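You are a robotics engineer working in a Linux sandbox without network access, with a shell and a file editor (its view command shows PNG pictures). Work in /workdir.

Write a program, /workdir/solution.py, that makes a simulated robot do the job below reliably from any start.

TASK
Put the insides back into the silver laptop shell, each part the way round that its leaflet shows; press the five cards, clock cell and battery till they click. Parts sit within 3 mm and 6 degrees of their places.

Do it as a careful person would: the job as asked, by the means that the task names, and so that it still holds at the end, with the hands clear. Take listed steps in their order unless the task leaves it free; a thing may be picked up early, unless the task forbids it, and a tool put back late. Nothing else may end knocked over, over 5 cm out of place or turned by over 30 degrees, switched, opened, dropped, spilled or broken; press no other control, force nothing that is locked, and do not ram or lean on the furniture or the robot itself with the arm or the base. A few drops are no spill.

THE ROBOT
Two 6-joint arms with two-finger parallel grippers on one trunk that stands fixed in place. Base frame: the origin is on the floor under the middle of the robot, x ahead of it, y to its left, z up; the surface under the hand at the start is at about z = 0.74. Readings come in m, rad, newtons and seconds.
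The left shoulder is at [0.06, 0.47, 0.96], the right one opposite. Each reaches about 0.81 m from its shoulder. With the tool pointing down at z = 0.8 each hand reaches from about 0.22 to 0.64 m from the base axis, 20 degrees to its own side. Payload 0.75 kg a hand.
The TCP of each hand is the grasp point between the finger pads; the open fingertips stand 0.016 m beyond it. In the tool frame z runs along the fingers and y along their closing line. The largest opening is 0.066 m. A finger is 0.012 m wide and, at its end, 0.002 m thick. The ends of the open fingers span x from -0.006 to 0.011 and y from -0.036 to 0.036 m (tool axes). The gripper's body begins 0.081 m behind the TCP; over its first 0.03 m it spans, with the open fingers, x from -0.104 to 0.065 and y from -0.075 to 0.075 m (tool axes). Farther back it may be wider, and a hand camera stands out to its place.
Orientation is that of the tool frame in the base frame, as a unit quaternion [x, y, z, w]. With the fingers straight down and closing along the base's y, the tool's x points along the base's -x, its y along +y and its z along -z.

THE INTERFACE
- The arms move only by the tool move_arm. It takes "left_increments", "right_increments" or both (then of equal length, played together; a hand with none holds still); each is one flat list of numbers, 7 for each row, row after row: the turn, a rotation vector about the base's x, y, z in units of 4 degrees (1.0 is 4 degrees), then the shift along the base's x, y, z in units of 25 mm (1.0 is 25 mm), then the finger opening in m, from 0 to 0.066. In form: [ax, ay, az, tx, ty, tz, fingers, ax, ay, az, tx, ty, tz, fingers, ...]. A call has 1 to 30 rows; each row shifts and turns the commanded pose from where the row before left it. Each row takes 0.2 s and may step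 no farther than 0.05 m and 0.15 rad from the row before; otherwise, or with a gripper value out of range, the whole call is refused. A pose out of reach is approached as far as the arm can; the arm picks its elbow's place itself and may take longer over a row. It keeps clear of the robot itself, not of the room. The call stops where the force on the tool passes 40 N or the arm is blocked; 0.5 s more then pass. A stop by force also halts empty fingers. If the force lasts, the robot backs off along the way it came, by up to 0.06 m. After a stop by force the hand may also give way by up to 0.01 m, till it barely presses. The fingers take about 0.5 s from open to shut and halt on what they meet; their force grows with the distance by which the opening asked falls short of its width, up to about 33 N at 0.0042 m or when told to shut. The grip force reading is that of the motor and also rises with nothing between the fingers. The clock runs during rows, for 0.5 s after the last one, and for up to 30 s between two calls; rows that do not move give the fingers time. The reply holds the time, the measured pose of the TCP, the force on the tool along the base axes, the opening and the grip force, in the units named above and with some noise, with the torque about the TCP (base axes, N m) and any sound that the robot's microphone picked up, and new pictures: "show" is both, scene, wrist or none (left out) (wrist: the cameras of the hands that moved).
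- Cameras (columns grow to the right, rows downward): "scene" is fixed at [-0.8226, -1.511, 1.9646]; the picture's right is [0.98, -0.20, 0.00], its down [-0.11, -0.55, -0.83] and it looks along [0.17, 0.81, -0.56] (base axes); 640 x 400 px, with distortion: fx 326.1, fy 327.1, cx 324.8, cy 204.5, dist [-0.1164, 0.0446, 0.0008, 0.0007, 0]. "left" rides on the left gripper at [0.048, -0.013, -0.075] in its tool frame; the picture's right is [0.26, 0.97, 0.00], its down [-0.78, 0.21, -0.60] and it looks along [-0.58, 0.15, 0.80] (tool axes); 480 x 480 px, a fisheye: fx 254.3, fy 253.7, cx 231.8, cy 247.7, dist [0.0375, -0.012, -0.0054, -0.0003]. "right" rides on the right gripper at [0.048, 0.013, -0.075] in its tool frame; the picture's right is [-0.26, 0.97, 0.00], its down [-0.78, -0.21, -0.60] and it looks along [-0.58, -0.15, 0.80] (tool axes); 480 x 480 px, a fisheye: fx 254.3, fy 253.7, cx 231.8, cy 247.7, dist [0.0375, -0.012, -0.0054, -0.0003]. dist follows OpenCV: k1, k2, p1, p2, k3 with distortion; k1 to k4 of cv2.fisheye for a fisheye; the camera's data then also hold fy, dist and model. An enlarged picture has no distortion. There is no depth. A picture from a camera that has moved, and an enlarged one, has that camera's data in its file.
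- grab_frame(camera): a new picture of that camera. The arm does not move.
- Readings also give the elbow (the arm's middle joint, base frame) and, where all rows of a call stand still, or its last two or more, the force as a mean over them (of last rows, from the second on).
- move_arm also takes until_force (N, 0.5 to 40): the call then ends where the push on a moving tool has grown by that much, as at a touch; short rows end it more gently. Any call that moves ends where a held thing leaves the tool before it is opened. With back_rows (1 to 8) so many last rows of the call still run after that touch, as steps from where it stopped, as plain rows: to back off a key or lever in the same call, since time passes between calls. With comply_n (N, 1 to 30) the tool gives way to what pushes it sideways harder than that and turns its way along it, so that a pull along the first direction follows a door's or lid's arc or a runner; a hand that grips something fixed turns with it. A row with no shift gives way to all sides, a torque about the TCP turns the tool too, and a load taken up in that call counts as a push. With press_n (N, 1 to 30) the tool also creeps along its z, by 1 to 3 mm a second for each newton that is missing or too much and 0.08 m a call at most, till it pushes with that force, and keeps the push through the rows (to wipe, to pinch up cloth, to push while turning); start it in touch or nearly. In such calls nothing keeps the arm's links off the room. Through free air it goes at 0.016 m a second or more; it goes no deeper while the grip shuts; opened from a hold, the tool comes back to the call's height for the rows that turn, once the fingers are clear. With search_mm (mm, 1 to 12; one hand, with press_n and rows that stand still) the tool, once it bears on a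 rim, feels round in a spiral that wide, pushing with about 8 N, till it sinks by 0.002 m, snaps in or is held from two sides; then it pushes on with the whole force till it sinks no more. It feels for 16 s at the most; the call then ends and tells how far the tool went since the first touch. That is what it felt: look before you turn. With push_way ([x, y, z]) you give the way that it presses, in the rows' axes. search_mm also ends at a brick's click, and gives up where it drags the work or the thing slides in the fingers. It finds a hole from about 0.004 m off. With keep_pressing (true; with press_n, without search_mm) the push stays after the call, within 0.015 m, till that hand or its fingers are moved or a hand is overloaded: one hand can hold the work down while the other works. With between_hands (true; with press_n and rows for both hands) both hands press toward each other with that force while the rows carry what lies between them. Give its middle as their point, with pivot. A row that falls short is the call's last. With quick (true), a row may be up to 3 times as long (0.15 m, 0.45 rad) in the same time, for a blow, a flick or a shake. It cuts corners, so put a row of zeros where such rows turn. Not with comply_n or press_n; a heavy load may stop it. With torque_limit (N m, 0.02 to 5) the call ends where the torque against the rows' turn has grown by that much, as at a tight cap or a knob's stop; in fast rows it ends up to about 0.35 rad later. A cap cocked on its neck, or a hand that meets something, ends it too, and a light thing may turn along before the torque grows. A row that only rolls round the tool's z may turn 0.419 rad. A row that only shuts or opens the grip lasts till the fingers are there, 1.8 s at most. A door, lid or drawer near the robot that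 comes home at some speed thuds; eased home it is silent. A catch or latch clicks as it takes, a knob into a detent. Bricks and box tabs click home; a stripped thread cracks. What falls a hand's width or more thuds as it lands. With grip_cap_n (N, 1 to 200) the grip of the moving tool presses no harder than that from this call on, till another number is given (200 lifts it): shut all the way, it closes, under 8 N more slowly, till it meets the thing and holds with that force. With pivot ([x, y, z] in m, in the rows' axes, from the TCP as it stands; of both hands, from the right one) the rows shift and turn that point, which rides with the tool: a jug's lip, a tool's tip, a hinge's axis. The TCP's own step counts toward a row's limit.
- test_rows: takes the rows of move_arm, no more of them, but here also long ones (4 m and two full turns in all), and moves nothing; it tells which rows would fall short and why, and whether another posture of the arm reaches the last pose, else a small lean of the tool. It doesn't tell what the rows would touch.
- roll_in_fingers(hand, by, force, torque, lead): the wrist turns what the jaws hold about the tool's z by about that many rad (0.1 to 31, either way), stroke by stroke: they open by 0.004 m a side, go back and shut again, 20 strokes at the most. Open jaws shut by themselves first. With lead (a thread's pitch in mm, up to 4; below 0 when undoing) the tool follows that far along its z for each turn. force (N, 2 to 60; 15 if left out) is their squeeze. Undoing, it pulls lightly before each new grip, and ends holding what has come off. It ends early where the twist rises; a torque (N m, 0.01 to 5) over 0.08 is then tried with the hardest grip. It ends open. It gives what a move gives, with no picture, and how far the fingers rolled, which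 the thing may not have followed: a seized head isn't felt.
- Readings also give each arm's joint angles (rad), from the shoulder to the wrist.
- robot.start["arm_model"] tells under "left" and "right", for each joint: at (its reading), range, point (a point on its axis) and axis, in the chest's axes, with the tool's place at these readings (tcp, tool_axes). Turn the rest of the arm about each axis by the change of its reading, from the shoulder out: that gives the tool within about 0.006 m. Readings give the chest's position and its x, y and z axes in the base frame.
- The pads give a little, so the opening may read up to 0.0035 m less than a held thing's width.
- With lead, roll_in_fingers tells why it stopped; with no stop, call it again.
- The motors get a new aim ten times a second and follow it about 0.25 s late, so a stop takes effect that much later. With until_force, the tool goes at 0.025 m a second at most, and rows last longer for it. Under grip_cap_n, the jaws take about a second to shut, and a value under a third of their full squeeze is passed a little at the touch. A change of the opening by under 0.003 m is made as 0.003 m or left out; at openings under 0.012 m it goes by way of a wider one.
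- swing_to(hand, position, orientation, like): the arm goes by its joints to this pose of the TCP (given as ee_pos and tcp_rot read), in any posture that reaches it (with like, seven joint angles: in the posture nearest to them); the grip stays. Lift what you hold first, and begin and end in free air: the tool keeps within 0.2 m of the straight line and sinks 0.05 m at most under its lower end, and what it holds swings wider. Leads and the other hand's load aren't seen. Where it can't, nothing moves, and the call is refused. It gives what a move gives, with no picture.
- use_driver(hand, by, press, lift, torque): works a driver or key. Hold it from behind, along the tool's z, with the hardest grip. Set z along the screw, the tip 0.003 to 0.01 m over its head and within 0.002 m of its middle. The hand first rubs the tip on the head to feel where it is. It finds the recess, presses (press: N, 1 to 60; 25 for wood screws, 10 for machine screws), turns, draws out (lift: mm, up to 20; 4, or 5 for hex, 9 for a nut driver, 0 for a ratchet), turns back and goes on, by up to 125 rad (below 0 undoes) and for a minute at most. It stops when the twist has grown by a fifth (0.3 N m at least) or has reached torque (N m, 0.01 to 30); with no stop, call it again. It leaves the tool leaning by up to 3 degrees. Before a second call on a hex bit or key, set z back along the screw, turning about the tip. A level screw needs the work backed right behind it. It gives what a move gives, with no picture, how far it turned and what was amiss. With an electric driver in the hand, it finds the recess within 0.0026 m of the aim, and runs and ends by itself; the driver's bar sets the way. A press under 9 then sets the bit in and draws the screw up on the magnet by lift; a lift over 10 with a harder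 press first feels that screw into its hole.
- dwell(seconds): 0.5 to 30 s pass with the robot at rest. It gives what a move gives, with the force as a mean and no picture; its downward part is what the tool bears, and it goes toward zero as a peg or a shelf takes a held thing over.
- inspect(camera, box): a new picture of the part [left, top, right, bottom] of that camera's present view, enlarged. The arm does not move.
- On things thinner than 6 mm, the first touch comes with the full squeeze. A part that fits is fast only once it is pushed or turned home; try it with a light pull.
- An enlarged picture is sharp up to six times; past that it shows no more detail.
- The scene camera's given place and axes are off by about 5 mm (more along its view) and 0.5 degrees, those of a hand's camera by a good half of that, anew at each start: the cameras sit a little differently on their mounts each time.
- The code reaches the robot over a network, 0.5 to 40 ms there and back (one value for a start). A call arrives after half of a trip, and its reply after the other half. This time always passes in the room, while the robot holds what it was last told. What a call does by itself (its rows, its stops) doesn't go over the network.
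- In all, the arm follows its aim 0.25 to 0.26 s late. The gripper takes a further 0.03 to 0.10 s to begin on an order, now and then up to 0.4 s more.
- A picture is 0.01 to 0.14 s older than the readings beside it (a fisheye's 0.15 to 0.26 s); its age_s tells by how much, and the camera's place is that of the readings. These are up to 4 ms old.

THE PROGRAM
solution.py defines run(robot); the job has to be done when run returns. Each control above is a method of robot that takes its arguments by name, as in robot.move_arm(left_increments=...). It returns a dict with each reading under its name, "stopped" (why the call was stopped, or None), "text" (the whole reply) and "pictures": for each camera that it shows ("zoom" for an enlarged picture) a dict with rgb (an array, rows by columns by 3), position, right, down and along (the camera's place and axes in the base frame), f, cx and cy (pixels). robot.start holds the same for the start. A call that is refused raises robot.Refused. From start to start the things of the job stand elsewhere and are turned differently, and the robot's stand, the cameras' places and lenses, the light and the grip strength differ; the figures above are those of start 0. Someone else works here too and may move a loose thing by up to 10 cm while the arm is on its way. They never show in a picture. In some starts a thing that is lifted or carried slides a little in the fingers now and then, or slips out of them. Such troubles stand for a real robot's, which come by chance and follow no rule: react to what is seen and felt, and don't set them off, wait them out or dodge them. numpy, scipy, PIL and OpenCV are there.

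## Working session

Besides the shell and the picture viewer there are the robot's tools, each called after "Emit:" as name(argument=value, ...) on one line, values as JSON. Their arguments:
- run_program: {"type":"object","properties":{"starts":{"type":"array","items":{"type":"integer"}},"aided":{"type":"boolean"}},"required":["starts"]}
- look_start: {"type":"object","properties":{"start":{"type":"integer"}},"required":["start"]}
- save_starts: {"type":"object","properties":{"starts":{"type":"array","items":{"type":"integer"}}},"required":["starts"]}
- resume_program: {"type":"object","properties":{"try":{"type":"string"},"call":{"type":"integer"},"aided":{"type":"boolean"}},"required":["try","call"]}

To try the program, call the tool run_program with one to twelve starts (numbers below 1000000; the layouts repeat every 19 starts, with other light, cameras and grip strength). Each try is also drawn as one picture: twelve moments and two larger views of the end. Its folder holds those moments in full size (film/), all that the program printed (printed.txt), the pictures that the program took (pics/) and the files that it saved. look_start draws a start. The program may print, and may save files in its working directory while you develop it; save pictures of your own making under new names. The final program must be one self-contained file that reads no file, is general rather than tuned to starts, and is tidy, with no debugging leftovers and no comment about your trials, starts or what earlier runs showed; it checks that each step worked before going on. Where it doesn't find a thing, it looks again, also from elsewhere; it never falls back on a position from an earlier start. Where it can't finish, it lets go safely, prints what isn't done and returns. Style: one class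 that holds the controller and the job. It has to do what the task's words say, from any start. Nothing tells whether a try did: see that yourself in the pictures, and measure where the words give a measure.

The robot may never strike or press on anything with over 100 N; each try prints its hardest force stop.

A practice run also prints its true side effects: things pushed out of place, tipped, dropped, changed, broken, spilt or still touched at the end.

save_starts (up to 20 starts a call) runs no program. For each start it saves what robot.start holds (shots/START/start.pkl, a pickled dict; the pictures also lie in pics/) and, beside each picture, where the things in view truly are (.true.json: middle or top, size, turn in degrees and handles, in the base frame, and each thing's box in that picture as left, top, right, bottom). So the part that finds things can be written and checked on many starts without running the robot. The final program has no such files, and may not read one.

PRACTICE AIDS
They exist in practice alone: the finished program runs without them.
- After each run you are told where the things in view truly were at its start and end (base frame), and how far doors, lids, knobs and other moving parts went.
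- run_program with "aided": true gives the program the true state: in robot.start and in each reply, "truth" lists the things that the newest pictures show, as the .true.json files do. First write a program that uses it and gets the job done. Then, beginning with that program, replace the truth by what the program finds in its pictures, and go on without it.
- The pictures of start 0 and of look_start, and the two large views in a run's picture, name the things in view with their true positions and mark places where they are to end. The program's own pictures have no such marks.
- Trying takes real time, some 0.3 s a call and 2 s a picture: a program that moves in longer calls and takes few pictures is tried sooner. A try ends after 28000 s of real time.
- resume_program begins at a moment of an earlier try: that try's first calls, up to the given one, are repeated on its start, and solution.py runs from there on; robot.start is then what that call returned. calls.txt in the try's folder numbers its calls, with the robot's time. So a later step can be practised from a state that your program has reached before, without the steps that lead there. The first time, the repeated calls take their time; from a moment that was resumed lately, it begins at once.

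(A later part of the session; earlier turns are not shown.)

```bash
cd /workdir && cat src/a_geom.py && cat dev/mo.py && cat dev/off.py && cat dev/dbg.py && cat dev/mk.sh dev/job.py dev/full1.py; cat /tmp/t.py
```

```text
"""Puts the insides back into a laptop shell, with two arms and the cameras on their hands.

Each thing is modelled as a set of coloured prisms and is measured by fitting their edges to enlarged pictures.
The arms are first calibrated on the shell. Then each part, in the leaflet's order, is found, pinched, measured in
the fingers, lined up with its place, felt in, inspected and, if it has a latch, pressed until it clicks.

Poses are 4 x 4 matrices. Lengths and angles are in m and rad unless a table says otherwise.
"""
from contextlib import suppress
from functools import cache
from heapq import heappop, heappush
from itertools import pairwise, product
from types import SimpleNamespace

import cv2
import numpy as np
from numpy.lib.stride_tricks import sliding_window_view
from scipy.ndimage import gaussian_filter1d
from scipy.optimize import least_squares
from scipy.spatial.transform import Rotation

MM = 1e-3
DEG = np.pi / 180
UP = np.array([0., 0., 1.])
SIDES = (-1, 1)


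# ---------------------------------------------------------------------------------------------------------------------
# Poses

def turn(vector):
    """The rotation matrix of a rotation vector."""
    return cv2.Rodrigues(np.asarray(vector, float))[0]


def turn_vector(matrix):
    return Rotation.from_matrix(matrix[:3, :3]).as_rotvec()


def pose(position=(0, 0, 0), rotation=None):
    matrix = np.eye(4)
    matrix[:3, 3] = position
    if rotation is not None:
        matrix[:3, :3] = rotation
    return matrix


def flat(x, y, z, yaw=0.):
    """A level pose."""
    return pose((x, y, z), turn(UP * yaw))


def inverse(matrix):
    return pose(-matrix[:3, 3] @ matrix[:3, :3], matrix[:3, :3].T)


def apply(matrix, points):
    """Points moved by a pose, or by each of many poses."""
    origin = matrix[:3, 3] if matrix.ndim == 2 else matrix[..., None, :3, 3]
    return np.asarray(points) @ np.swapaxes(matrix[..., :3, :3], -1, -2) + origin


def shifted(matrix, shift):
    return pose(matrix[:3, 3] + shift, matrix[:3, :3])


def nudged(matrix, step):
    """The pose moved by a shift and a turn about its own origin, both in the outer axes."""
    return pose(matrix[:3, 3] + step[:3], turn(step[3:]) @ matrix[:3, :3])


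def difference(goal, start):
    """The shift and the turn that nudge one pose into another."""
    return np.r_[goal[:3, 3] - start[:3, 3], turn_vector(goal[:3, :3] @ start[:3, :3].T)]


def squared(matrix):
    """A pose rid of the rounding errors of many products."""
    return pose(matrix[:3, 3], turn(turn_vector(matrix)))


def yaw_of(matrix):
    return np.arctan2(matrix[1, 0] - matrix[0, 1], matrix[0, 0] + matrix[1, 1])


def wrap(angle):
    return (angle + np.pi) % (2 * np.pi) - np.pi


def norm(vector):
    return np.linalg.norm(vector, axis=-1)


def unit(vector):
    return vector / np.maximum(norm(vector), 1e-12)[..., None]


def tool_axes(heading, lean=0.):
    """The tool's rotation with the fingers down, leaning toward `heading` and closing across it."""
    return turn(UP * heading) @ turn([0, -lean, 0]) @ np.diag([-1., 1., -1.])


# ---------------------------------------------------------------------------------------------------------------------
# The arms. Joint angles are those of the right arm; the left arm's are mirrored on reading.

HANDS = ('left', 'right')
SHOULDER = {'left': np.array([.06, .47, .96]), 'right': np.array([.06, -.47, .96])}
MIRROR = {'left': np.array([-1, 1, 1, -1, 1, -1]), 'right': np.ones(6)}
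UPPER_ARM, CRANK, FOREARM, HAND = np.hypot(.3, .06), np.arctan2(.06, .3), .3, .1995
FLANGE = np.array([[0., 0, 1], [0, 1, 0], [-1, 0, 0]])
LOW = np.array([-1.9, -1.815, CRANK + .23, -2.5, .18, -3.054])
HIGH = np.array([1.9, 1.222, 3.107, 2.5, 2.199, 3.054])
STIFFNESS = np.array([43., 265, 227, 78, 37, 10.4])


def forward(hand, q):
    """The tool's pose and its Jacobian at the joint angles q."""
    waist = turn([0, 0, q[0]])
    elbow = SHOULDER[hand] + UPPER_ARM * waist @ [np.sin(q[1] + CRANK), 0, np.cos(q[1] + CRANK)]
    forearm = waist @ turn([0, q[1] + q[2] - np.pi / 2, 0])
    wrist = elbow + FOREARM * forearm[:, 0]
    palm = forearm @ turn([q[3], 0, 0]) @ turn([0, q[4], 0])
    tcp = wrist + HAND * palm[:, 0]
    axes = np.array([UP, waist[:, 1], waist[:, 1], forearm[:, 0], palm[:, 1], palm[:, 0]])
    points = np.array([SHOULDER[hand], SHOULDER[hand], elbow, wrist, wrist, wrist])
    jacobian = np.vstack([np.cross(axes, tcp - points).T, axes.T])
    return pose(tcp, palm @ turn([q[5], 0, 0]) @ FLANGE), jacobian


def backward(hand, tool, near=None):
    """The joint angles of one or many tool poses, with the wrist bent down (or as at `near`); NaN beyond reach."""
    x, y, z = np.moveaxis(tool[..., :3, 3] - HAND * tool[..., :3, 2] - SHOULDER[hand], -1, 0)
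    cosine = (x * x + y * y + z * z - UPPER_ARM ** 2 - FOREARM ** 2) / (2 * UPPER_ARM * FOREARM)
    bend = np.arccos(np.where(np.abs(cosine) <= 1, cosine, np.nan))
    waist = np.arctan2(y, x)
    upper = np.arctan2(np.hypot(x, y), z) - np.arctan2(FOREARM * np.sin(bend), UPPER_ARM + FOREARM * np.cos(bend))
    lower = upper + bend
    along = np.stack([np.sin(lower) * np.cos(waist), np.sin(lower) * np.sin(waist), np.cos(lower)], -1)
    across = np.stack([-np.sin(waist), np.cos(waist), 0 * waist], -1)
    wrist = np.stack([along, across, np.cross(along, across)], -2) @ tool[..., :3, :3] @ FLANGE.T
    q = np.stack([waist, upper - CRANK, bend + CRANK,
                  np.arctan2(wrist[..., 1, 0], -wrist[..., 2, 0]),
                  np.arccos(np.clip(wrist[..., 0, 0], -1, 1)),
                  np.arctan2(wrist[..., 0, 1], wrist[..., 0, 2])], -1)
    if near is not None and abs(wrap(q[3] - near[3])) > np.pi / 2 and q[4] + near[4] < .8:
        q[3:] = wrap(q[3] + np.pi), -q[4], wrap(q[5] + np.pi)
    return q


def leeway(q):
    """How far joint angles stay from their limits and from a stretched elbow or wrist; negative beyond."""
    return np.nan_to_num(np.minimum(q - LOW, HIGH - q).min(-1), nan=-1)


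def slack(hand, q):
    """Where the soft joints' aims lie from their angles: the sag, and half the width of the friction band."""
    tool, jacobian = forward(hand, q)
    lever = np.cross(tool[:3, 2], jacobian[3:].T)[:, 2]
    forearm = np.sin(q[1] + q[2])
    shoulder = 15 * np.sin(q[1] + CRANK) + 12 * forearm + 5 * lever[1]
    sag = -np.array([0, shoulder, 10 * forearm + 3 * lever[2], 0, 4 * lever[4], 0])
    band = np.array([3.8, 1.5 + .44 * abs(shoulder), 5, 1.5, 1, 4])
    return sag * 1e-3, band * 1e-3


# mosaic of sweeps with the charted clutter: python3 dev/mo.py runs/X/V0080.pkl ...
exec(open('dev/ce.py').read())
def loadF(f):
    V,n,shell,truth=pickle.load(open(f,'rb'));out=[]
    for d in V:
        rgb,m=d['image'];out.append(SimpleNamespace(**{**d,'image':np.dstack([tones(rgb),m.astype(np.float32)])}))
    l=0
    for v in out: l=v.light=daylight(v.image,l)
    return out,n,shell,truth
def mos(V,step=.0015,x1=1.0):
    X,Y=np.meshgrid(np.arange(x1,.12,-step),np.arange(.8,-.72,-step),indexing='ij');P=np.dstack([X,Y,0*X+.748]);best=np.full(X.shape,-9.);out=np.zeros(X.shape+(3,),np.uint8)
    for v in V:
        im=sample(v.image,project(v,P));r=unit(P-v.camera[:3,3]);s=np.where(im[...,3]>.99,-r[...,2],-10);m=s>best;best[m]=s[m];out[m]=np.clip(np.exp(im[m][:,:3])-14,0,255)
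    return out
if __name__=='__main__':
    ims=[]
    for f in sys.argv[1:]:
        V,n,shell,truth=loadF(f);a=offline(0);a.shell.pose=shell;a.table=shell[2,3];a.chart(V);im=mos(V)
        px=lambda p:np.int32(np.c_[(.8-p[:,1])/.0015,(1.0-p[:,0])/.0015])
        for t in a.clutter:
            for s in t.solids[:1]+t.solids[-1:]: cv2.polylines(im,[px(s.outline)],True,(255,0,0),1)
        cv2.polylines(im,[px(a.mat[:,0])],True,(0,255,0),1);cv2.putText(im,f,(5,15),0,.5,(255,0,255));ims.append(im)
    cols=2 if len(ims)>2 else 1
    while len(ims)%cols: ims.append(0*ims[0])
    cv2.imwrite('/tmp/a.png',np.vstack([np.hstack(ims[i:i+cols]) for i in range(0,len(ims),cols)])[...,::-1])
def restore(run,n):
    st=[s for s in sorted(glob.glob(run+'/state*.pkl')) if int(s[-8:-4])<=n][-1]
    a=offline(0);d,_=pickle.load(open(st,'rb'));vars(a).update(d)
    a.shell.solids=SHAPES['shell']
    for t in a.clutter+a.bare+[p.lying for p in a.parts if p.lying]:
        for s in t.solids: s.bounds=s.outline.min(0),s.outline.max(0)
    for p in a.parts: p.solids=SHAPES[p.kind];vars(p).setdefault('shunned',[]);vars(p).setdefault('misses',0)
    return a
exec(open('dev/sw.py').read())
exec(''.join(open(f).read() for f in sorted(glob.glob('src/[m-z]_*.py'))))
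def offline(start):
    return LaptopAssembler(SimpleNamespace(Refused=KeyError,start=pickle.load(open('shots/%d/start.pkl'%start,'rb'))))
def draw(a,im,step=.001):
    px=lambda p:np.int32(np.c_[.8-p[:,1],.85-p[:,0]]/step)
    for t in a.things():
        for s in t.solids[:1] if t.kind in('leaflet','shell','board') else t.solids: cv2.polylines(im,[px(apply(t.pose,level(s,s.high)))],True,(255,0,255))
    cv2.polylines(im,[px(a.mat[:,0])],True,(255,255,0));return im

import pickle,time,os,sys,traceback
np.set_printoptions(precision=1,suppress=True,linewidth=220)
LOG=open('log.txt','w');VIEWS=[];NC=[0];VERB=[0];LOC=[0];LIMIT=[1800,700];LAST=[0];REC=[0]
def log(*a): print(NC[0],*a,file=LOG,flush=True)
def pack(v):
    d=dict(vars(v));d.pop('plan',0);d['image']=(np.clip(np.exp(v.image[...,:3])-14+.5,0,255).astype(np.uint8),v.image[...,3]>.5);return d
class Spy:
    def __init__(s,r): s.r=r;s.start=r.start;s.Refused=r.Refused;s.truth=[];s.tape=open('tape.pkl','wb');pickle.dump(dict(r.start),s.tape)
    def __getattr__(s,k):
        def f(**kw):
            if NC[0]>LIMIT[0] or time.process_time()>LIMIT[1]: print('WATCHDOG');raise KeyboardInterrupt
            NC[0]+=1
            try: o=getattr(s.r,k)(**kw)
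            except s.Refused as e: log('   REFUSED',e);pickle.dump((k,kw,str(e)),s.tape);raise
            pickle.dump((k,kw,dict(o)),s.tape);s.tape.flush();s.truth=o.get('truth') or s.truth
            if o.get('stopped'): log('   STOPPED',o['stopped'])
            for l in o['text'].split('\n'):
                if l.strip() and not l.startswith(('clock','left_','right_','chest ','left joints','right joints','stopped','stops so')) and k not in('inspect','grab_frame'): log('   TEXT',l[:300])
            return o
        return f
def d6(d): return '[%.1f %.1f %.1f | %.1f %.1f %.1f]'%(*d[:3]*1e3,*d[3:]/DEG)
_fit=fit;QUIET=[0]
def fit(solids,guess,views,doubt,error=4*MM):
    f=LAST[0]=_fit(solids,guess,views,doubt,error)
    if not QUIET[0]:
        k=([k for k,s in SHAPES.items() if len(s)==len(solids) and s[0].high==solids[0].high and np.allclose(np.ptp(s[0].outline,axis=0),np.ptp(solids[0].outline,axis=0))]+['?'])[0]
        log('     fit',k,'q%.2f n%d'%(f.quality,f.count),d6(difference(inverse(guess)@f.pose,np.eye(4))),'z%.1f'%(f.pose[2,3]*1e3-740))
        pickle.dump((NC[0],k,[pack(v) for v in views],solids,guess,f.pose,doubt,error),open('fit%04d_%d.pkl'%(NC[0],len(VIEWS)),'wb'));VIEWS.append(0)
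    return f
_marking=marking
def marking(view,solid,place):
    m=_marking(view,solid,place);log('   marking %.2f'%m,solid.colour);pickle.dump((NC[0],'mark',[pack(view)],[solid],place,place,0,0),open('mark%04d.pkl'%NC[0],'wb'));return m
def trace(a,name,show=None,quiet=False):
    f=getattr(a,name)
    def g(*x,**k):
        log(' >',name,*[getattr(v,'kind',v) for v in x if isinstance(v,str) or hasattr(v,'kind')]) if not show else 0
        QUIET[0]+=quiet
        try: r=f(*x,**k)
        except RuntimeError as e: log('  SETBACK in',name,e);raise
        finally: QUIET[0]-=quiet
        if show and show(r,*x): log('  ',name,show(r,*x))
        return r
    setattr(a,name,g)
def save(a,tag):
    pickle.dump(({k:v for k,v in vars(a).items() if k not in('robot','reading','troubles') and not callable(v)},NC[0]),open('state%04d.pkl'%NC[0],'wb'));log('STATE',tag,'t=%.0f cpu=%.0f'%(a.reading['clock'],time.process_time()))
def begin(robot,state=None):
    spy=Spy(robot)
    if state:
        d,n=pickle.load(open('/workdir/runs/'+state,'rb'));NC[0]=n
        a=LaptopAssembler(SimpleNamespace(Refused=robot.Refused,start=pickle.load(open('/workdir/shots/0/start.pkl','rb'))));vars(a).update(d);a.robot=spy;a.reading=robot.start
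    else: a=LaptopAssembler(spy)
    for p in a.parts: p.solids=SHAPES[p.kind]
    for n in('calibrate','sweep','spot'): trace(a,n,quiet=True)
    for n in('pick','insert','put_down','stand_up','lay_down','nudge','review','follow_shell','tip_over'): trace(a,n)
    ch=a.chart
    a.chart=lambda V:(pickle.dump(([pack(v) for v in V],NC[0],a.shell.pose,spy.truth),open('V%04d.pkl'%NC[0],'wb')),ch(V))
    lo=a.locate
    def locate(p,*x):
        save(a,p.kind);QUIET[0]+=p.kind not in('hinge','upright caddy','upright drive')
        try: lo(p,*x)
        except RuntimeError as e: log('  SETBACK in locate',e);raise
        finally: QUIET[0]=0
        log('  at',d6(difference(p.pose,flat(0,0,.74))),*[(t['centre'],t['yaw'],t['tilt']) for t in spy.truth if p.kind.split()[-1] in t['name']])
    a.locate=locate
    trace(a,'shove',lambda r,p,w:'%s %.1f to %s'%(w.hand,norm((w.places[-1]-w.places[0])[:3,3])*1e3,d6(difference(p.pose,flat(0,0,.74)))))
    trace(a,'make_room')
    trace(a,'examine',lambda r,p,*x:'%s %s q%.2f %s %s'%(p.kind,bool(r),REC[0].quality,d6(difference(REC[0].pose,flat(0,0,.74))),[(t['centre'],t['yaw'],t['tilt']) for t in spy.truth if p.kind.split()[-1] in t['name']]) if not r or a.dropped&{p.kind.split()[-1]} else '')
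    trace(a,'recognise',lambda r,*x:REC.__setitem__(0,r) or '')
    lg=a.let_go
    a.let_go=lambda:(log('LETGO',traceback.format_exc().strip().split('\n')[-1][:200]),lg())
    trace(a,'route',lambda r,p,*x:'%s c%.1f %s w%.0f tip%s lean%.0f %s'%(p.kind,r.cost,r.hand,r.width*1e3,r.tip[:3,3]*1e3,np.degrees(np.arcsin(r.tip[2,0])),'' if r.relay is None else 'RELAY %s %s'%(d6(difference(r.relay,flat(0,0,.74))),'TOW' if r.towed else 'ROUGH' if r.rough else '')))
    trace(a,'pinch',lambda r,h,p:'gap %.1f F %.1f'%(r*1e3,a.reading[h+'_finger_force']))
    trace(a,'lower',lambda r,h,g,*x:'h %.1f miss %s bear %.1f/%.1f'%(r*1e3,a.steering(h,g)[0]*1e3,a.bearing(h),x[-1]))
    st=a.steering;last=[0]
    def steering(h,g):
        r=st(h,g)
        if VERB[0] and last[0]!=NC[0]: last[0]=NC[0];log('       .',r[0]*1e3,'%.1f'%a.bearing(h))
        return r
    a.steering=steering
    trace(a,'hop',lambda r,h,g,*x:'miss %s'%(a.steering(h,g)[0]*1e3))
    trace(a,'press',lambda r,p:'%s %s'%(p.kind,p.clicked))
    trace(a,'inspect',lambda r,p:'%s %s %s'%(p.kind,r,d6(difference(LAST[0].pose,np.eye(4)))+d6(difference(inverse(p.base.pose@p.home)@p.pose,np.eye(4)))))
    trace(a,'register',lambda r,*x:LOC.__setitem__(0,r) or '')
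    return a
cd /workdir; cat src/[a-z]_*.py "$@" > solution.py; python3 -m py_compile solution.py && wc -l solution.py
def report(a):
    save(a,'end');print('t=%.0f'%a.reading['clock'],'NOT DONE:',[(p.kind,p.trouble) for p in a.parts if not a.done(p)])
def job(a,parts):
    for p in parts:
        if p.kind=='caddy' and FRESH[0]: a.sweep()
        if not a.done(p): a.work_on(p)
    report(a)
FRESH=[1]
def run(robot):
    a=begin(robot)
    try: a.run()
    except KeyboardInterrupt: pass
    report(a)
__name__='x'; exec(open('dev/mo.py').read())
np.set_printoptions(precision=1,suppress=True,linewidth=200)
for n in (761,1010):
    a=restore('runs/064_start90',n)
    part=[p for p in a.parts if p.kind=='drive'][0]
    home=part.base.pose@part.home
    print(n,'drive',difference(inverse(home)@part.pose,np.eye(4))*1e3)
    for t in a.clutter:
        if t.kind=='pad': print('pad in home frame',apply(inverse(home),apply(t.pose,corners(t.solids)))[4:]*1e3)
    rear=home@flat(-.06435-.0295-.005,0,0)
    tips,c=pushers('drive',(3,4,5,6,7,8),False)
    for t in a.things(part):
        cl=clearance(apply(rear@tips,gripper(.066)),[t])
        if cl.min()<.005: print(t.kind,cl.max()*1e3)
```

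```bash
cd /workdir && cat src/m_motion.py src/n_look.py
```

```text
# ---------------------------------------------------------------------------------------------------------------------
# The robot and its job.

TABLE = .74  # The table's height before it is measured.
ROOM = .26  # How far away a part is put that is in another's way.
TIP = pose((.003, 0, .0165))  # The point between the fingertips, in the tool's frame.
LENS = {'left': np.array([.045, -.013, -.0915]), 'right': np.array([.045, .013, -.0915])}  # From that point.
PARKED = {hand: pose((.3, SHOULDER[hand][1], .93), tool_axes(0)) for hand in HANDS}
TUCKED = .3, 1.85, 0, 1  # The four middle joints of an arm that is drawn in.

# Points of the gripper that have to keep before the face of the robot's stand, or above its top and the arms' bases.
BULK = MM * np.array([*product((-105, 55), (-20, 20), (-110, -134, -158)),
                      *product((-24, 21), (-65, 65), (-35, -78, -121))])
STAND, STAND_TOP, BASE_TOP = .181, .845, .891

# For calibration: well marked spots of the shell, the headings and leans to view them with, and the spread of the
# unknowns, which are each arm's joint offsets and camera mount, and the shell's pose.
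LANDMARKS = MM * np.array([(-115, 80, 8), (110, 85, 8), (-115, -25, 8), (135, -90, 8),
                           (55, -80, 8), (45, 45, 8), (-80, -95, 8)])
POSTURES = (0, 5), (0, -20), (0, 42), (70, 18), (140, -8), (-70, 30), (-140, -8), (0, 30), (35, 42)
ERROR_SPREAD = np.array([.02, .01, .01, .04, .04, .04, .003, .003, .003, .006, .006, .006] * 2
                        + [.1, .1, .001, .0002, .0002, .2])

# The middles of the wide views that cover one half of the table.
SWEEP = (.29, .13), (.48, .11), (.67, .11), (.67, .32), (.48, .32), (.29, .32), (.29, .53), (.48, .53), (.67, .53)


class LaptopAssembler:
    """Puts the parts back into the laptop. A step that does not work out raises a RuntimeError and is tried anew."""

    def __init__(self, robot):
        self.robot = robot
        self.reading = robot.start
        self.troubles = RuntimeError, ValueError, cv2.error, robot.Refused
        self.clicks = 0

        self.offsets = {hand: np.zeros(6) for hand in HANDS}
        self.aim = {hand: self.joints(hand) + slack(hand, self.joints(hand))[0] for hand in HANDS}
        self.opening = dict.fromkeys(HANDS, WIDEST)
        self.held = dict.fromkeys(HANDS)
        self.barred = []  # Poses at which an arm has come too near to the robot itself.

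        self.mount = {hand: np.eye(4) for hand in HANDS}
        self.light = dict.fromkeys(HANDS, 0)
        self.blur = dict.fromkeys(HANDS, 5 * MM)  # How well the fingers' place in a picture is known.
        self.optics = {}
        for hand in HANDS:
            picture = robot.start['pictures'][hand]
            self.optics[hand] = picture['f'], (picture['cx'], picture['cy']), self.lens(hand, picture)

        self.table = TABLE
        self.mat = None  # Its outline.
        self.bare = []  # The table beside the mat.
        self.clutter = []  # The pads and the leaflet.
        self.dropped = set()  # The kinds of parts that may lie anywhere and any way up.
        self.tried_berths = []
        self.shell = SimpleNamespace(kind='shell', solids=SHAPES['shell'], pose=None)
        self.parts = []
        for kind, base, x, y, z, yaw in STEPS:
            self.parts.append(SimpleNamespace(
                kind=kind, solids=SHAPES[kind], pose=None,
                base=next(thing for thing in (self.shell, *self.parts) if thing.kind == base),
                home=flat(x * MM, y * MM, z * MM, yaw * DEG),
                placed=False, clicked=False, trouble='its turn did not come',
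                clicks=0,  # The count of clicks heard before it was put in.
                misses=0,  # Grips or nudges in a row that came to nothing.
                shunned=[],  # Grips with which it did not get to where it should.
                lying=None))  # While a plate stands on edge: what it was, and where, when it lay flat.

    # Moving. All poses are those of the point between the fingertips.

    def joints(self, hand):
        """The joint angles as read, refined from the tool's pose, which is read more finely."""
        rough = np.array(self.reading[hand + '_joint angles'])[[0, 1, 3, 4, 5, 6]] * MIRROR[hand]
        tool = pose(self.reading[hand + '_ee_pos'], Rotation.from_quat(self.reading[hand + '_tcp_rot']).as_matrix())
        fine = backward(hand, tool, rough)
        return fine if np.abs(fine - rough).max() < .03 else rough

    def tip(self, hand, q=None):
        """Where the fingertips truly are, or would be at some joint readings."""
        return forward(hand, (self.joints(hand) if q is None else q) + self.offsets[hand])[0] @ TIP

    def solve(self, hand, tip, near=None):
        return backward(hand, tip @ inverse(TIP), near) - self.offsets[hand]

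    def line(self, hand, goals, pace, start=None, near=None):
        """Joint angles along straight lines through the goals, one set for each row."""
        start, path = (self.tip(hand), [self.joints(hand)]) if start is None else (start, [near])
        for goal in goals:
            step = difference(goal, start)
            count = int(max(norm(step[:3]) / pace, norm(step[3:]) / min(.11, 10 * pace))) + 1
            for share in np.arange(1, count + 1) / count:
                path.append(self.solve(hand, nudged(start, step * share), path[-1]))
                if np.isnan(path[-1]).any():
                    raise RuntimeError('out of reach')
            start = goal
        return path[1:]

    def send(self, hand, aims, **options):
        """Plays the joints' aims as rows; gives the reason if the robot stops."""
        rows, before = [], forward(hand, self.aim[hand])[0]
        for aim in aims:
            after = forward(hand, aim)[0]
            step = difference(after, before)
            count = int(max(norm(step[:3]) / .048, norm(step[3:]) / .145)) + 1
            rows += [[*step[3:] / count / (4 * DEG), *step[:3] / count / .025, self.opening[hand]]] * count
            before = after
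        for first in range(0, len(rows), 30):
            increments = [float(value) for row in rows[first:first + 30] for value in row]
            self.reading = self.robot.move_arm(**{hand + '_increments': increments}, **options)
            self.clicks += any(sound in self.reading['text'] for sound in ('snap', 'click'))
            if self.reading['stopped']:
                self.aim[hand] = self.joints(hand)
                if self.held[hand] and 'left the tool' in self.reading['stopped']:
                    self.lose(hand)
                return self.reading['stopped']
        self.aim[hand] = aims[-1]
        return None

    def play(self, hand, path, push=(0, 0, 0), opening=None, wait=0, free=True, **options):
        """Follows joint angles, aiming ahead by the joints' sag and friction and by the force to push with.
        After a motion through free air, where the arm has come to rest tells where its aim truly is."""
        if opening is not None:
            self.opening[hand] = float(np.clip(opening, 0, WIDEST))
        start = before = self.joints(hand)
        sense, aims = np.zeros(6), []
        for q, force in zip(path, np.broadcast_to(push, (len(path), 3))):
            sense = np.clip(sense + (q - before) / .0007, -1, 1)
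            sag, band = slack(hand, q)
            aims.append(q + sag + band * sense + force @ forward(hand, q)[1][:3] / STIFFNESS)
            before = q
        stopped = self.send(hand, aims + [aims[-1] if aims else self.aim[hand]] * wait, **options)
        if free and not stopped:
            q = self.joints(hand)
            sag, band = slack(hand, q)
            slid = (q - start) * sense > .0015
            lead = self.aim[hand] - q - sag
            self.aim[hand] = self.aim[hand] + .7 * (np.where(slid, band * sense, np.clip(lead, -band, band)) - lead)
        return stopped

    def move(self, hand, *goals, pace=.02, **options):
        return self.play(hand, self.line(hand, goals, pace), **options)

    def steering(self, hand, goal):
        """What the held part, or else the fingertips, lack to a goal in x, y, z and turn, and the joint steps for each
        of these. The shoulder does the upright part, and the wrist, which has the least friction, the rest."""
        place = self.tip(hand) @ self.held[hand].place if self.held[hand] else self.tip(hand)
        tool, jacobian = forward(hand, self.joints(hand) + self.offsets[hand])
        jacobian[:3] += np.cross(jacobian[3:].T, (place - tool)[:3, 3]).T
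        steps, rows = np.eye(6)[:, [1, 3, 4, 5]], [0, 1, 2, 5]
        return difference(goal, place)[rows], steps @ np.linalg.inv((jacobian @ steps)[rows])

    def bearing(self, hand):
        """The upward force that the shoulder feels, its own friction included."""
        force = np.array(self.reading.get(hand + '_mean force', self.reading[hand + '_ft_force']))
        lever = apply(self.tip(hand), (0, 0, -HAND)) - SHOULDER[hand]
        return force[2] - lever[2] * (force[:2] @ lever[:2]) / (lever[:2] @ lever[:2])

    def hover(self, hand, tip):
        """Comes down slowly to a pose; gives the bearing beyond which the hand can be taken to touch something."""
        self.move(hand, tip, pace=.004, wait=2)
        heavy = self.held[hand] and HANDLING[self.held[hand].part.kind].squeeze > 50
        return np.clip(self.bearing(hand), 0 if heavy else 2.2, 4) + 2.5

    def lower(self, hand, goal, stop, rim, touch):
        """Lets the hand down to the height `stop` over a goal, or till it touches, and gives the height reached.
        It is lined up with the goal by the time that it passes the height of a rim."""
        patience = 5
        for _ in range(40):
            miss, steps = self.steering(hand, goal)
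            height = -miss[2]
            if height < stop + .4 * MM or self.bearing(hand) > touch:
                break
            ground = rim if height > rim - 1.5 * MM else max(stop, 0)
            sink = min(height - stop, max(1.1 * MM, (height - ground) / 2), 3 * MM if self.held[hand] else np.inf)
            if height < rim - 1.5 * MM and self.held[hand]:
                miss *= 0
            elif patience and rim < height < rim + 2.5 * MM and norm(miss[:2]) + .02 * abs(miss[3]) > .45 * MM:
                sink, patience = 0, patience - 1
            self.send(hand, [self.aim[hand] + steps @ (miss * (.7, .7, 0, .7) - (0, 0, sink, 0))] * 3)
            if "robot's body" in self.reading['text']:
                self.barred.append(self.tip(hand))
                raise RuntimeError('the arm would meet the robot')
        return height

    def hop(self, hand, goal, rise):
        """Lifts the hand a little and leaves it ready to come down toward a goal."""
        miss, steps = self.steering(hand, goal)
        aim = self.aim[hand] + steps @ (miss * (1, 1, 0, 1) + (0, 0, rise, 0))
        over = aim + steps[:, 2] * 1.5 * MM - 2 * slack(hand, self.joints(hand))[1] * (0, 1, 0, 0, 0, 0)
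        self.send(hand, [over, over, (over + aim) / 2, aim, aim, aim])

    def withdraw(self, hand, back=(0, 0, 0)):
        tip = shifted(self.tip(hand), back)
        self.move(hand, shifted(tip, UP * .004), self.raised(hand, tip, tip[2, 3] + .03), pace=.006)

    def headroom(self, hand, tips):
        """How far the gripper keeps from the robot's own stand, as a share of a safe distance."""
        x, y, z = np.moveaxis(apply(tips, BULK), -1, 0)
        top = np.where(np.abs(y - SHOULDER[hand][1]) < .06, BASE_TOP, STAND_TOP)
        return np.minimum(np.maximum((x - STAND) / .02, (z - top) / .04).min(-1), 1)

    def allowed(self, hand, tips, margin=.02):
        """Whether the arm reaches poses with its gripper clear of the table and of the robot's own stand."""
        free = self.headroom(hand, tips) > 0
        for tip in self.barred:
            free &= (norm((tips - tip)[..., :3, 3]) > .04) | (norm(norm((tips - tip)[..., :3, :3])) > .3)
        lowest = (tips[..., 2, :3] @ BODY.T).min(-1) + tips[..., 2, 3]
        return free & (lowest > self.table + .022) & (leeway(self.solve(hand, tips)) > margin)

    def ceiling(self, points, reach):
        """A height that is safely above all that lies within reach of some points."""
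        tops = [apply(thing.pose, corners(thing.solids))[:, 2].max() for thing in self.things(*self.clutter)
                if norm(points[..., :2] - thing.pose[:2, 3]).min() < reach]
        top = max(tops, default=self.table)
        return top + np.clip(.6 * (top - self.table), .018, .035)

    def bulk(self, hand, tips):
        """Points of a hand and of its load at some poses."""
        hold = self.held[hand]
        load = [apply(hold.place, corners(hold.part.solids))] if hold else []
        return apply(tips, np.vstack([gripper(self.opening[hand]), *load]))

    def brushes(self, hand, tips):
        """Whether a hand or its load would come near the leaflet at any of some poses."""
        leaflets = [thing for thing in self.clutter if thing.kind == 'leaflet']
        return (clearance(self.bulk(hand, np.array(tips)), leaflets) < .012).any()

    def raised(self, hand, tip, height):
        """A pose with the hand and its load above a height, drawn in as far as the arm's reach needs."""
        rise = max(0, height - self.bulk(hand, tip)[:, 2].min())
        inward = unit((SHOULDER[hand] - tip[:3, 3]) * (1, 1, 0))
        for back in np.arange(0, .15, .005):
            goal = shifted(tip, UP * rise + inward * back)
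            if leeway(self.solve(hand, goal)) > -.01:
                return goal
        return tip

    def arc(self, hand, start, goal, first, height):
        """Joint angles along a straight line above a height, with the wrist turning the way that its joints allow."""
        last = self.solve(hand, goal)
        if np.isnan(last).any():
            raise RuntimeError('out of reach')
        count = int(max(norm(goal[:3, 3] - start[:3, 3]) / .035, np.abs(last - first).max() / .12)) + 1
        path = []
        for share in np.arange(1, count + 1) / count:
            q = first + share * (last - first)
            tip = pose(start[:3, 3] + share * (goal - start)[:3, 3], self.tip(hand, q)[:3, :3])
            straight = self.solve(hand, self.raised(hand, tip, height), q)
            path.append(straight if leeway(straight) > -.01 else q)
        return path

    def crossing(self, hand, start, goal, first, height):
        """An arc or, where the leaflet stands in its way, three of them by way of poses with the arm drawn in."""
        path = self.arc(hand, start, goal, first, height)
        if self.brushes(hand, [self.tip(hand, q) for q in path]):
            tucked = [forward(hand, np.r_[q[0], TUCKED, q[5]])[0] @ TIP for q in (first, path[-1])]
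            path = [first]
            for before, after in pairwise([start, *(self.raised(hand, tip, height) for tip in tucked), goal]):
                path += self.arc(hand, before, after, path[-1], height)
        return path

    def travel(self, hand, goal, **options):
        """Takes a hand to a pose, above everything on the table and with the other hand out of the way."""
        other = HANDS[hand == 'left']
        if norm((self.tip(other) - goal)[:2, 3]) < .36 and norm((self.tip(other) - PARKED[other])[:3, 3]) > .05:
            self.travel(other, PARKED[other])
        start, hold = self.tip(hand), self.held[hand]
        step = difference(goal, start)
        if norm(step[:2]) < .012 and norm(step[3:]) < .15:
            self.move(hand, goal, **options)
            return
        reach = .12 + (norm(corners(hold.part.solids)).max() if hold else .08)
        height = self.ceiling(np.linspace(start[:2, 3], goal[:2, 3], 20), reach)
        height = max(height, self.table + (.042 if hold else .075))
        first, last = (self.raised(hand, tip, height) for tip in (start, goal))
        path = self.line(hand, [first, first], .015) if first[2, 3] > start[2, 3] else []
        path += self.crossing(hand, first, last, path[-1] if path else self.joints(hand), height)
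        path += self.line(hand, [last, goal], .015, last, path[-1]) if last[2, 3] > goal[2, 3] else []
        if self.play(hand, path, **options):
            raise RuntimeError(f'the {hand} arm was stopped on its way')

    # Looking and calibrating.

    def lens(self, hand, picture):
        """The pose of a picture's camera relative to the fingertips, before calibration."""
        axes = np.transpose([picture['right'], picture['down'], picture['along']])
        return pose(LENS[hand], forward(hand, self.joints(hand))[0][:3, :3].T @ axes)

    def snapshot(self, hand, point, size):
        """An enlarged view round a point from where the hand is now."""
        (focal, centre, lens), tip = self.optics[hand], self.tip(hand)
        ray = apply(inverse(tip @ self.mount[hand] @ lens), point)
        half = np.clip(focal * np.arctan(size / 2 / norm(ray)), 45, 200)
        middle = np.clip(centre + unit(ray[:2]) * focal * np.arctan2(norm(ray[:2]), ray[2]), half, 480 - half)
        frame = [int(edge) for edge in (*(middle - half), *(middle + half))]
        picture = self.robot.inspect(camera=hand, box=frame)['pictures']['zoom']
        given = self.lens(hand, picture)
        view = make_view(picture, tip @ self.mount[hand] @ given, self.light[hand],
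                         hand=hand, joints=self.joints(hand), given=given, point=point, size=size)
        self.light[hand] = view.light
        return hide(view, fingers(tip, self.reading[hand + '_finger_gap'], self.blur[hand]))

    def look(self, point, size, hands=HANDS, wish=None, tilt=.15):
        """Moves a hand's camera over a point and takes a view, as steeply as it can or else nearest to `wish`:
        a heading, from straight out, and a lean in degrees. The line of sight lies at `tilt` to the fingers."""
        options, floor = [], max(self.table + .058, self.ceiling(point, .16) - .015)
        headings, leans = np.radians([0, 35, -35, 70, -70, 105, -105, 140, -140]), np.radians([-20, -8, 5, 18, 30, 42])
        for hand, heading, lean in product(hands, headings, leans):
            outward = np.arctan2(*(point - SHOULDER[hand])[1::-1])
            axes = tool_axes(outward + heading, lean)
            ray = axes @ (-np.sin(tilt), 0, np.cos(tilt))
            position = point - axes @ LENS[hand] - ray * max(.12, size * .9)
            tip = pose(position + ray / ray[2] * max(0, floor - position[2]), axes)
            if not self.allowed(hand, tip, .05) or self.brushes(hand, [tip]):
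                continue
            if wish:
                cost = norm(turn_vector(axes @ tool_axes(outward + wish[0] * DEG, wish[1] * DEG).T))
            else:
                cost = np.arccos(-ray[2]) + .1 * norm(self.solve(hand, tip) - self.joints(hand))
            options.append((cost, hand, tip))
        if not options:
            raise RuntimeError('no place to look from')
        _, hand, tip = min(options, key=lambda option: option[0])
        self.travel(hand, tip, wait=3, opening=WIDEST)
        return self.snapshot(hand, point, size)

    def find_shell(self, hand):
        """A first view of the whole shell, sought from one place after another, and the shell's fit in it."""
        for spot in ((.39, .04), (.45, -.1), (.45, .18), (.3, 0)):
            view = self.look(np.array([*spot, self.table + .006]), .42, [hand], tilt=.1)
            fits = [fit(SHAPES['shell'], flat(x, y, self.table, yaw + half), [view], [.02] * 3 + [.06] * 3, .025)
                    for _, x, y, yaw in search('shell', survey(view, view.point, .33, .003), 3) for half in (0, np.pi)]
            best = max(fits, key=merit)
            if best.quality > .65 and best.count > 120:
                return view, best
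        raise RuntimeError('the shell was not found')

    def calibrate(self):
        """Finds the shell, the joints' offsets and the cameras' mounts from views of the shell in many postures."""
        sightings, errors = [], np.zeros(len(ERROR_SPREAD))
        for hand in HANDS:
            view, found = self.find_shell(hand)
            origin = self.shell.pose if sightings else flat(*found.pose[:2, 3], TABLE, yaw_of(found.pose))
            sightings.append((view, found))
            errors = self.adjust(sightings, np.r_[errors[:-6], np.zeros(6)], origin)
            marks = apply(self.shell.pose, LANDMARKS)
            nearest = marks[np.argsort(norm(marks - SHOULDER[hand]))]
            for mark, wish in zip(nearest[[1, 0, 2, 3, 0, 1, 0, 4, 2]], POSTURES):
                view = self.look(mark, .16, [hand], wish)
                error = 3 * MM + 2.5 * self.blur[hand]
                found = fit(SHAPES['shell'], self.shell.pose, [view], [.005] * 3 + [.02] * 3, error)
                if found.quality > .65 and found.count > 80:
                    sightings.append((view, found))
                    errors = self.adjust(sightings, errors, origin)
                    self.blur[hand] = max(.5 * MM, .65 * self.blur[hand])
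            if self.blur[hand] > .6 * MM:
                raise RuntimeError(f'the {hand} arm could not be calibrated')

    def adjust(self, sightings, errors, origin):
        """Solves for both arms' joint offsets and camera mounts and for the shell's shift from `origin`.
        Each sighting is weighed at its focus, where the camera's axis meets the shell."""
        floor = np.diag([.3 * MM] * 3 + [.0015] * 3) ** 2
        measured = []
        for view, found in sightings:
            camera = inverse(found.pose) @ view.camera
            focus = pose(camera[:3, 3] - camera[:3, 2] * camera[2, 3] / camera[2, 2])
            lever = np.eye(6)
            lever[:3, 3:] = np.cross(focus[:3, 3], np.eye(3))
            spread = lever @ np.linalg.inv(found.information + np.eye(6)) @ lever.T + floor
            measured.append((view, inverse(camera) @ focus, inverse(focus), np.linalg.inv(np.linalg.cholesky(spread))))

        def unpack(values, hand):
            first, place = 12 * HANDS.index(hand), pose(LENS[hand])
            return values[first:first + 6], nudged(place, values[first + 6:first + 12]) @ inverse(place)

        def misses(values):
            arms, shell = {hand: unpack(values, hand) for hand in HANDS}, inverse(nudged(origin, values[-6:]))
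            rows = [values / ERROR_SPREAD]
            for view, focus, back, weight in measured:
                offsets, mount = arms[view.hand]
                tool = forward(view.hand, view.joints + offsets)[0]
                rows.append(weight @ difference(back @ shell @ tool @ TIP @ mount @ view.given @ focus, np.eye(4)))
            return np.concatenate(rows)

        errors = least_squares(misses, errors, loss='soft_l1', f_scale=2, x_scale=.001, ftol=1e-4).x
        for hand in HANDS:
            self.offsets[hand], self.mount[hand] = unpack(errors, hand)
        self.shell.pose = nudged(origin, errors[-6:])
        self.table = self.shell.pose[2, 3]
        return errors
```

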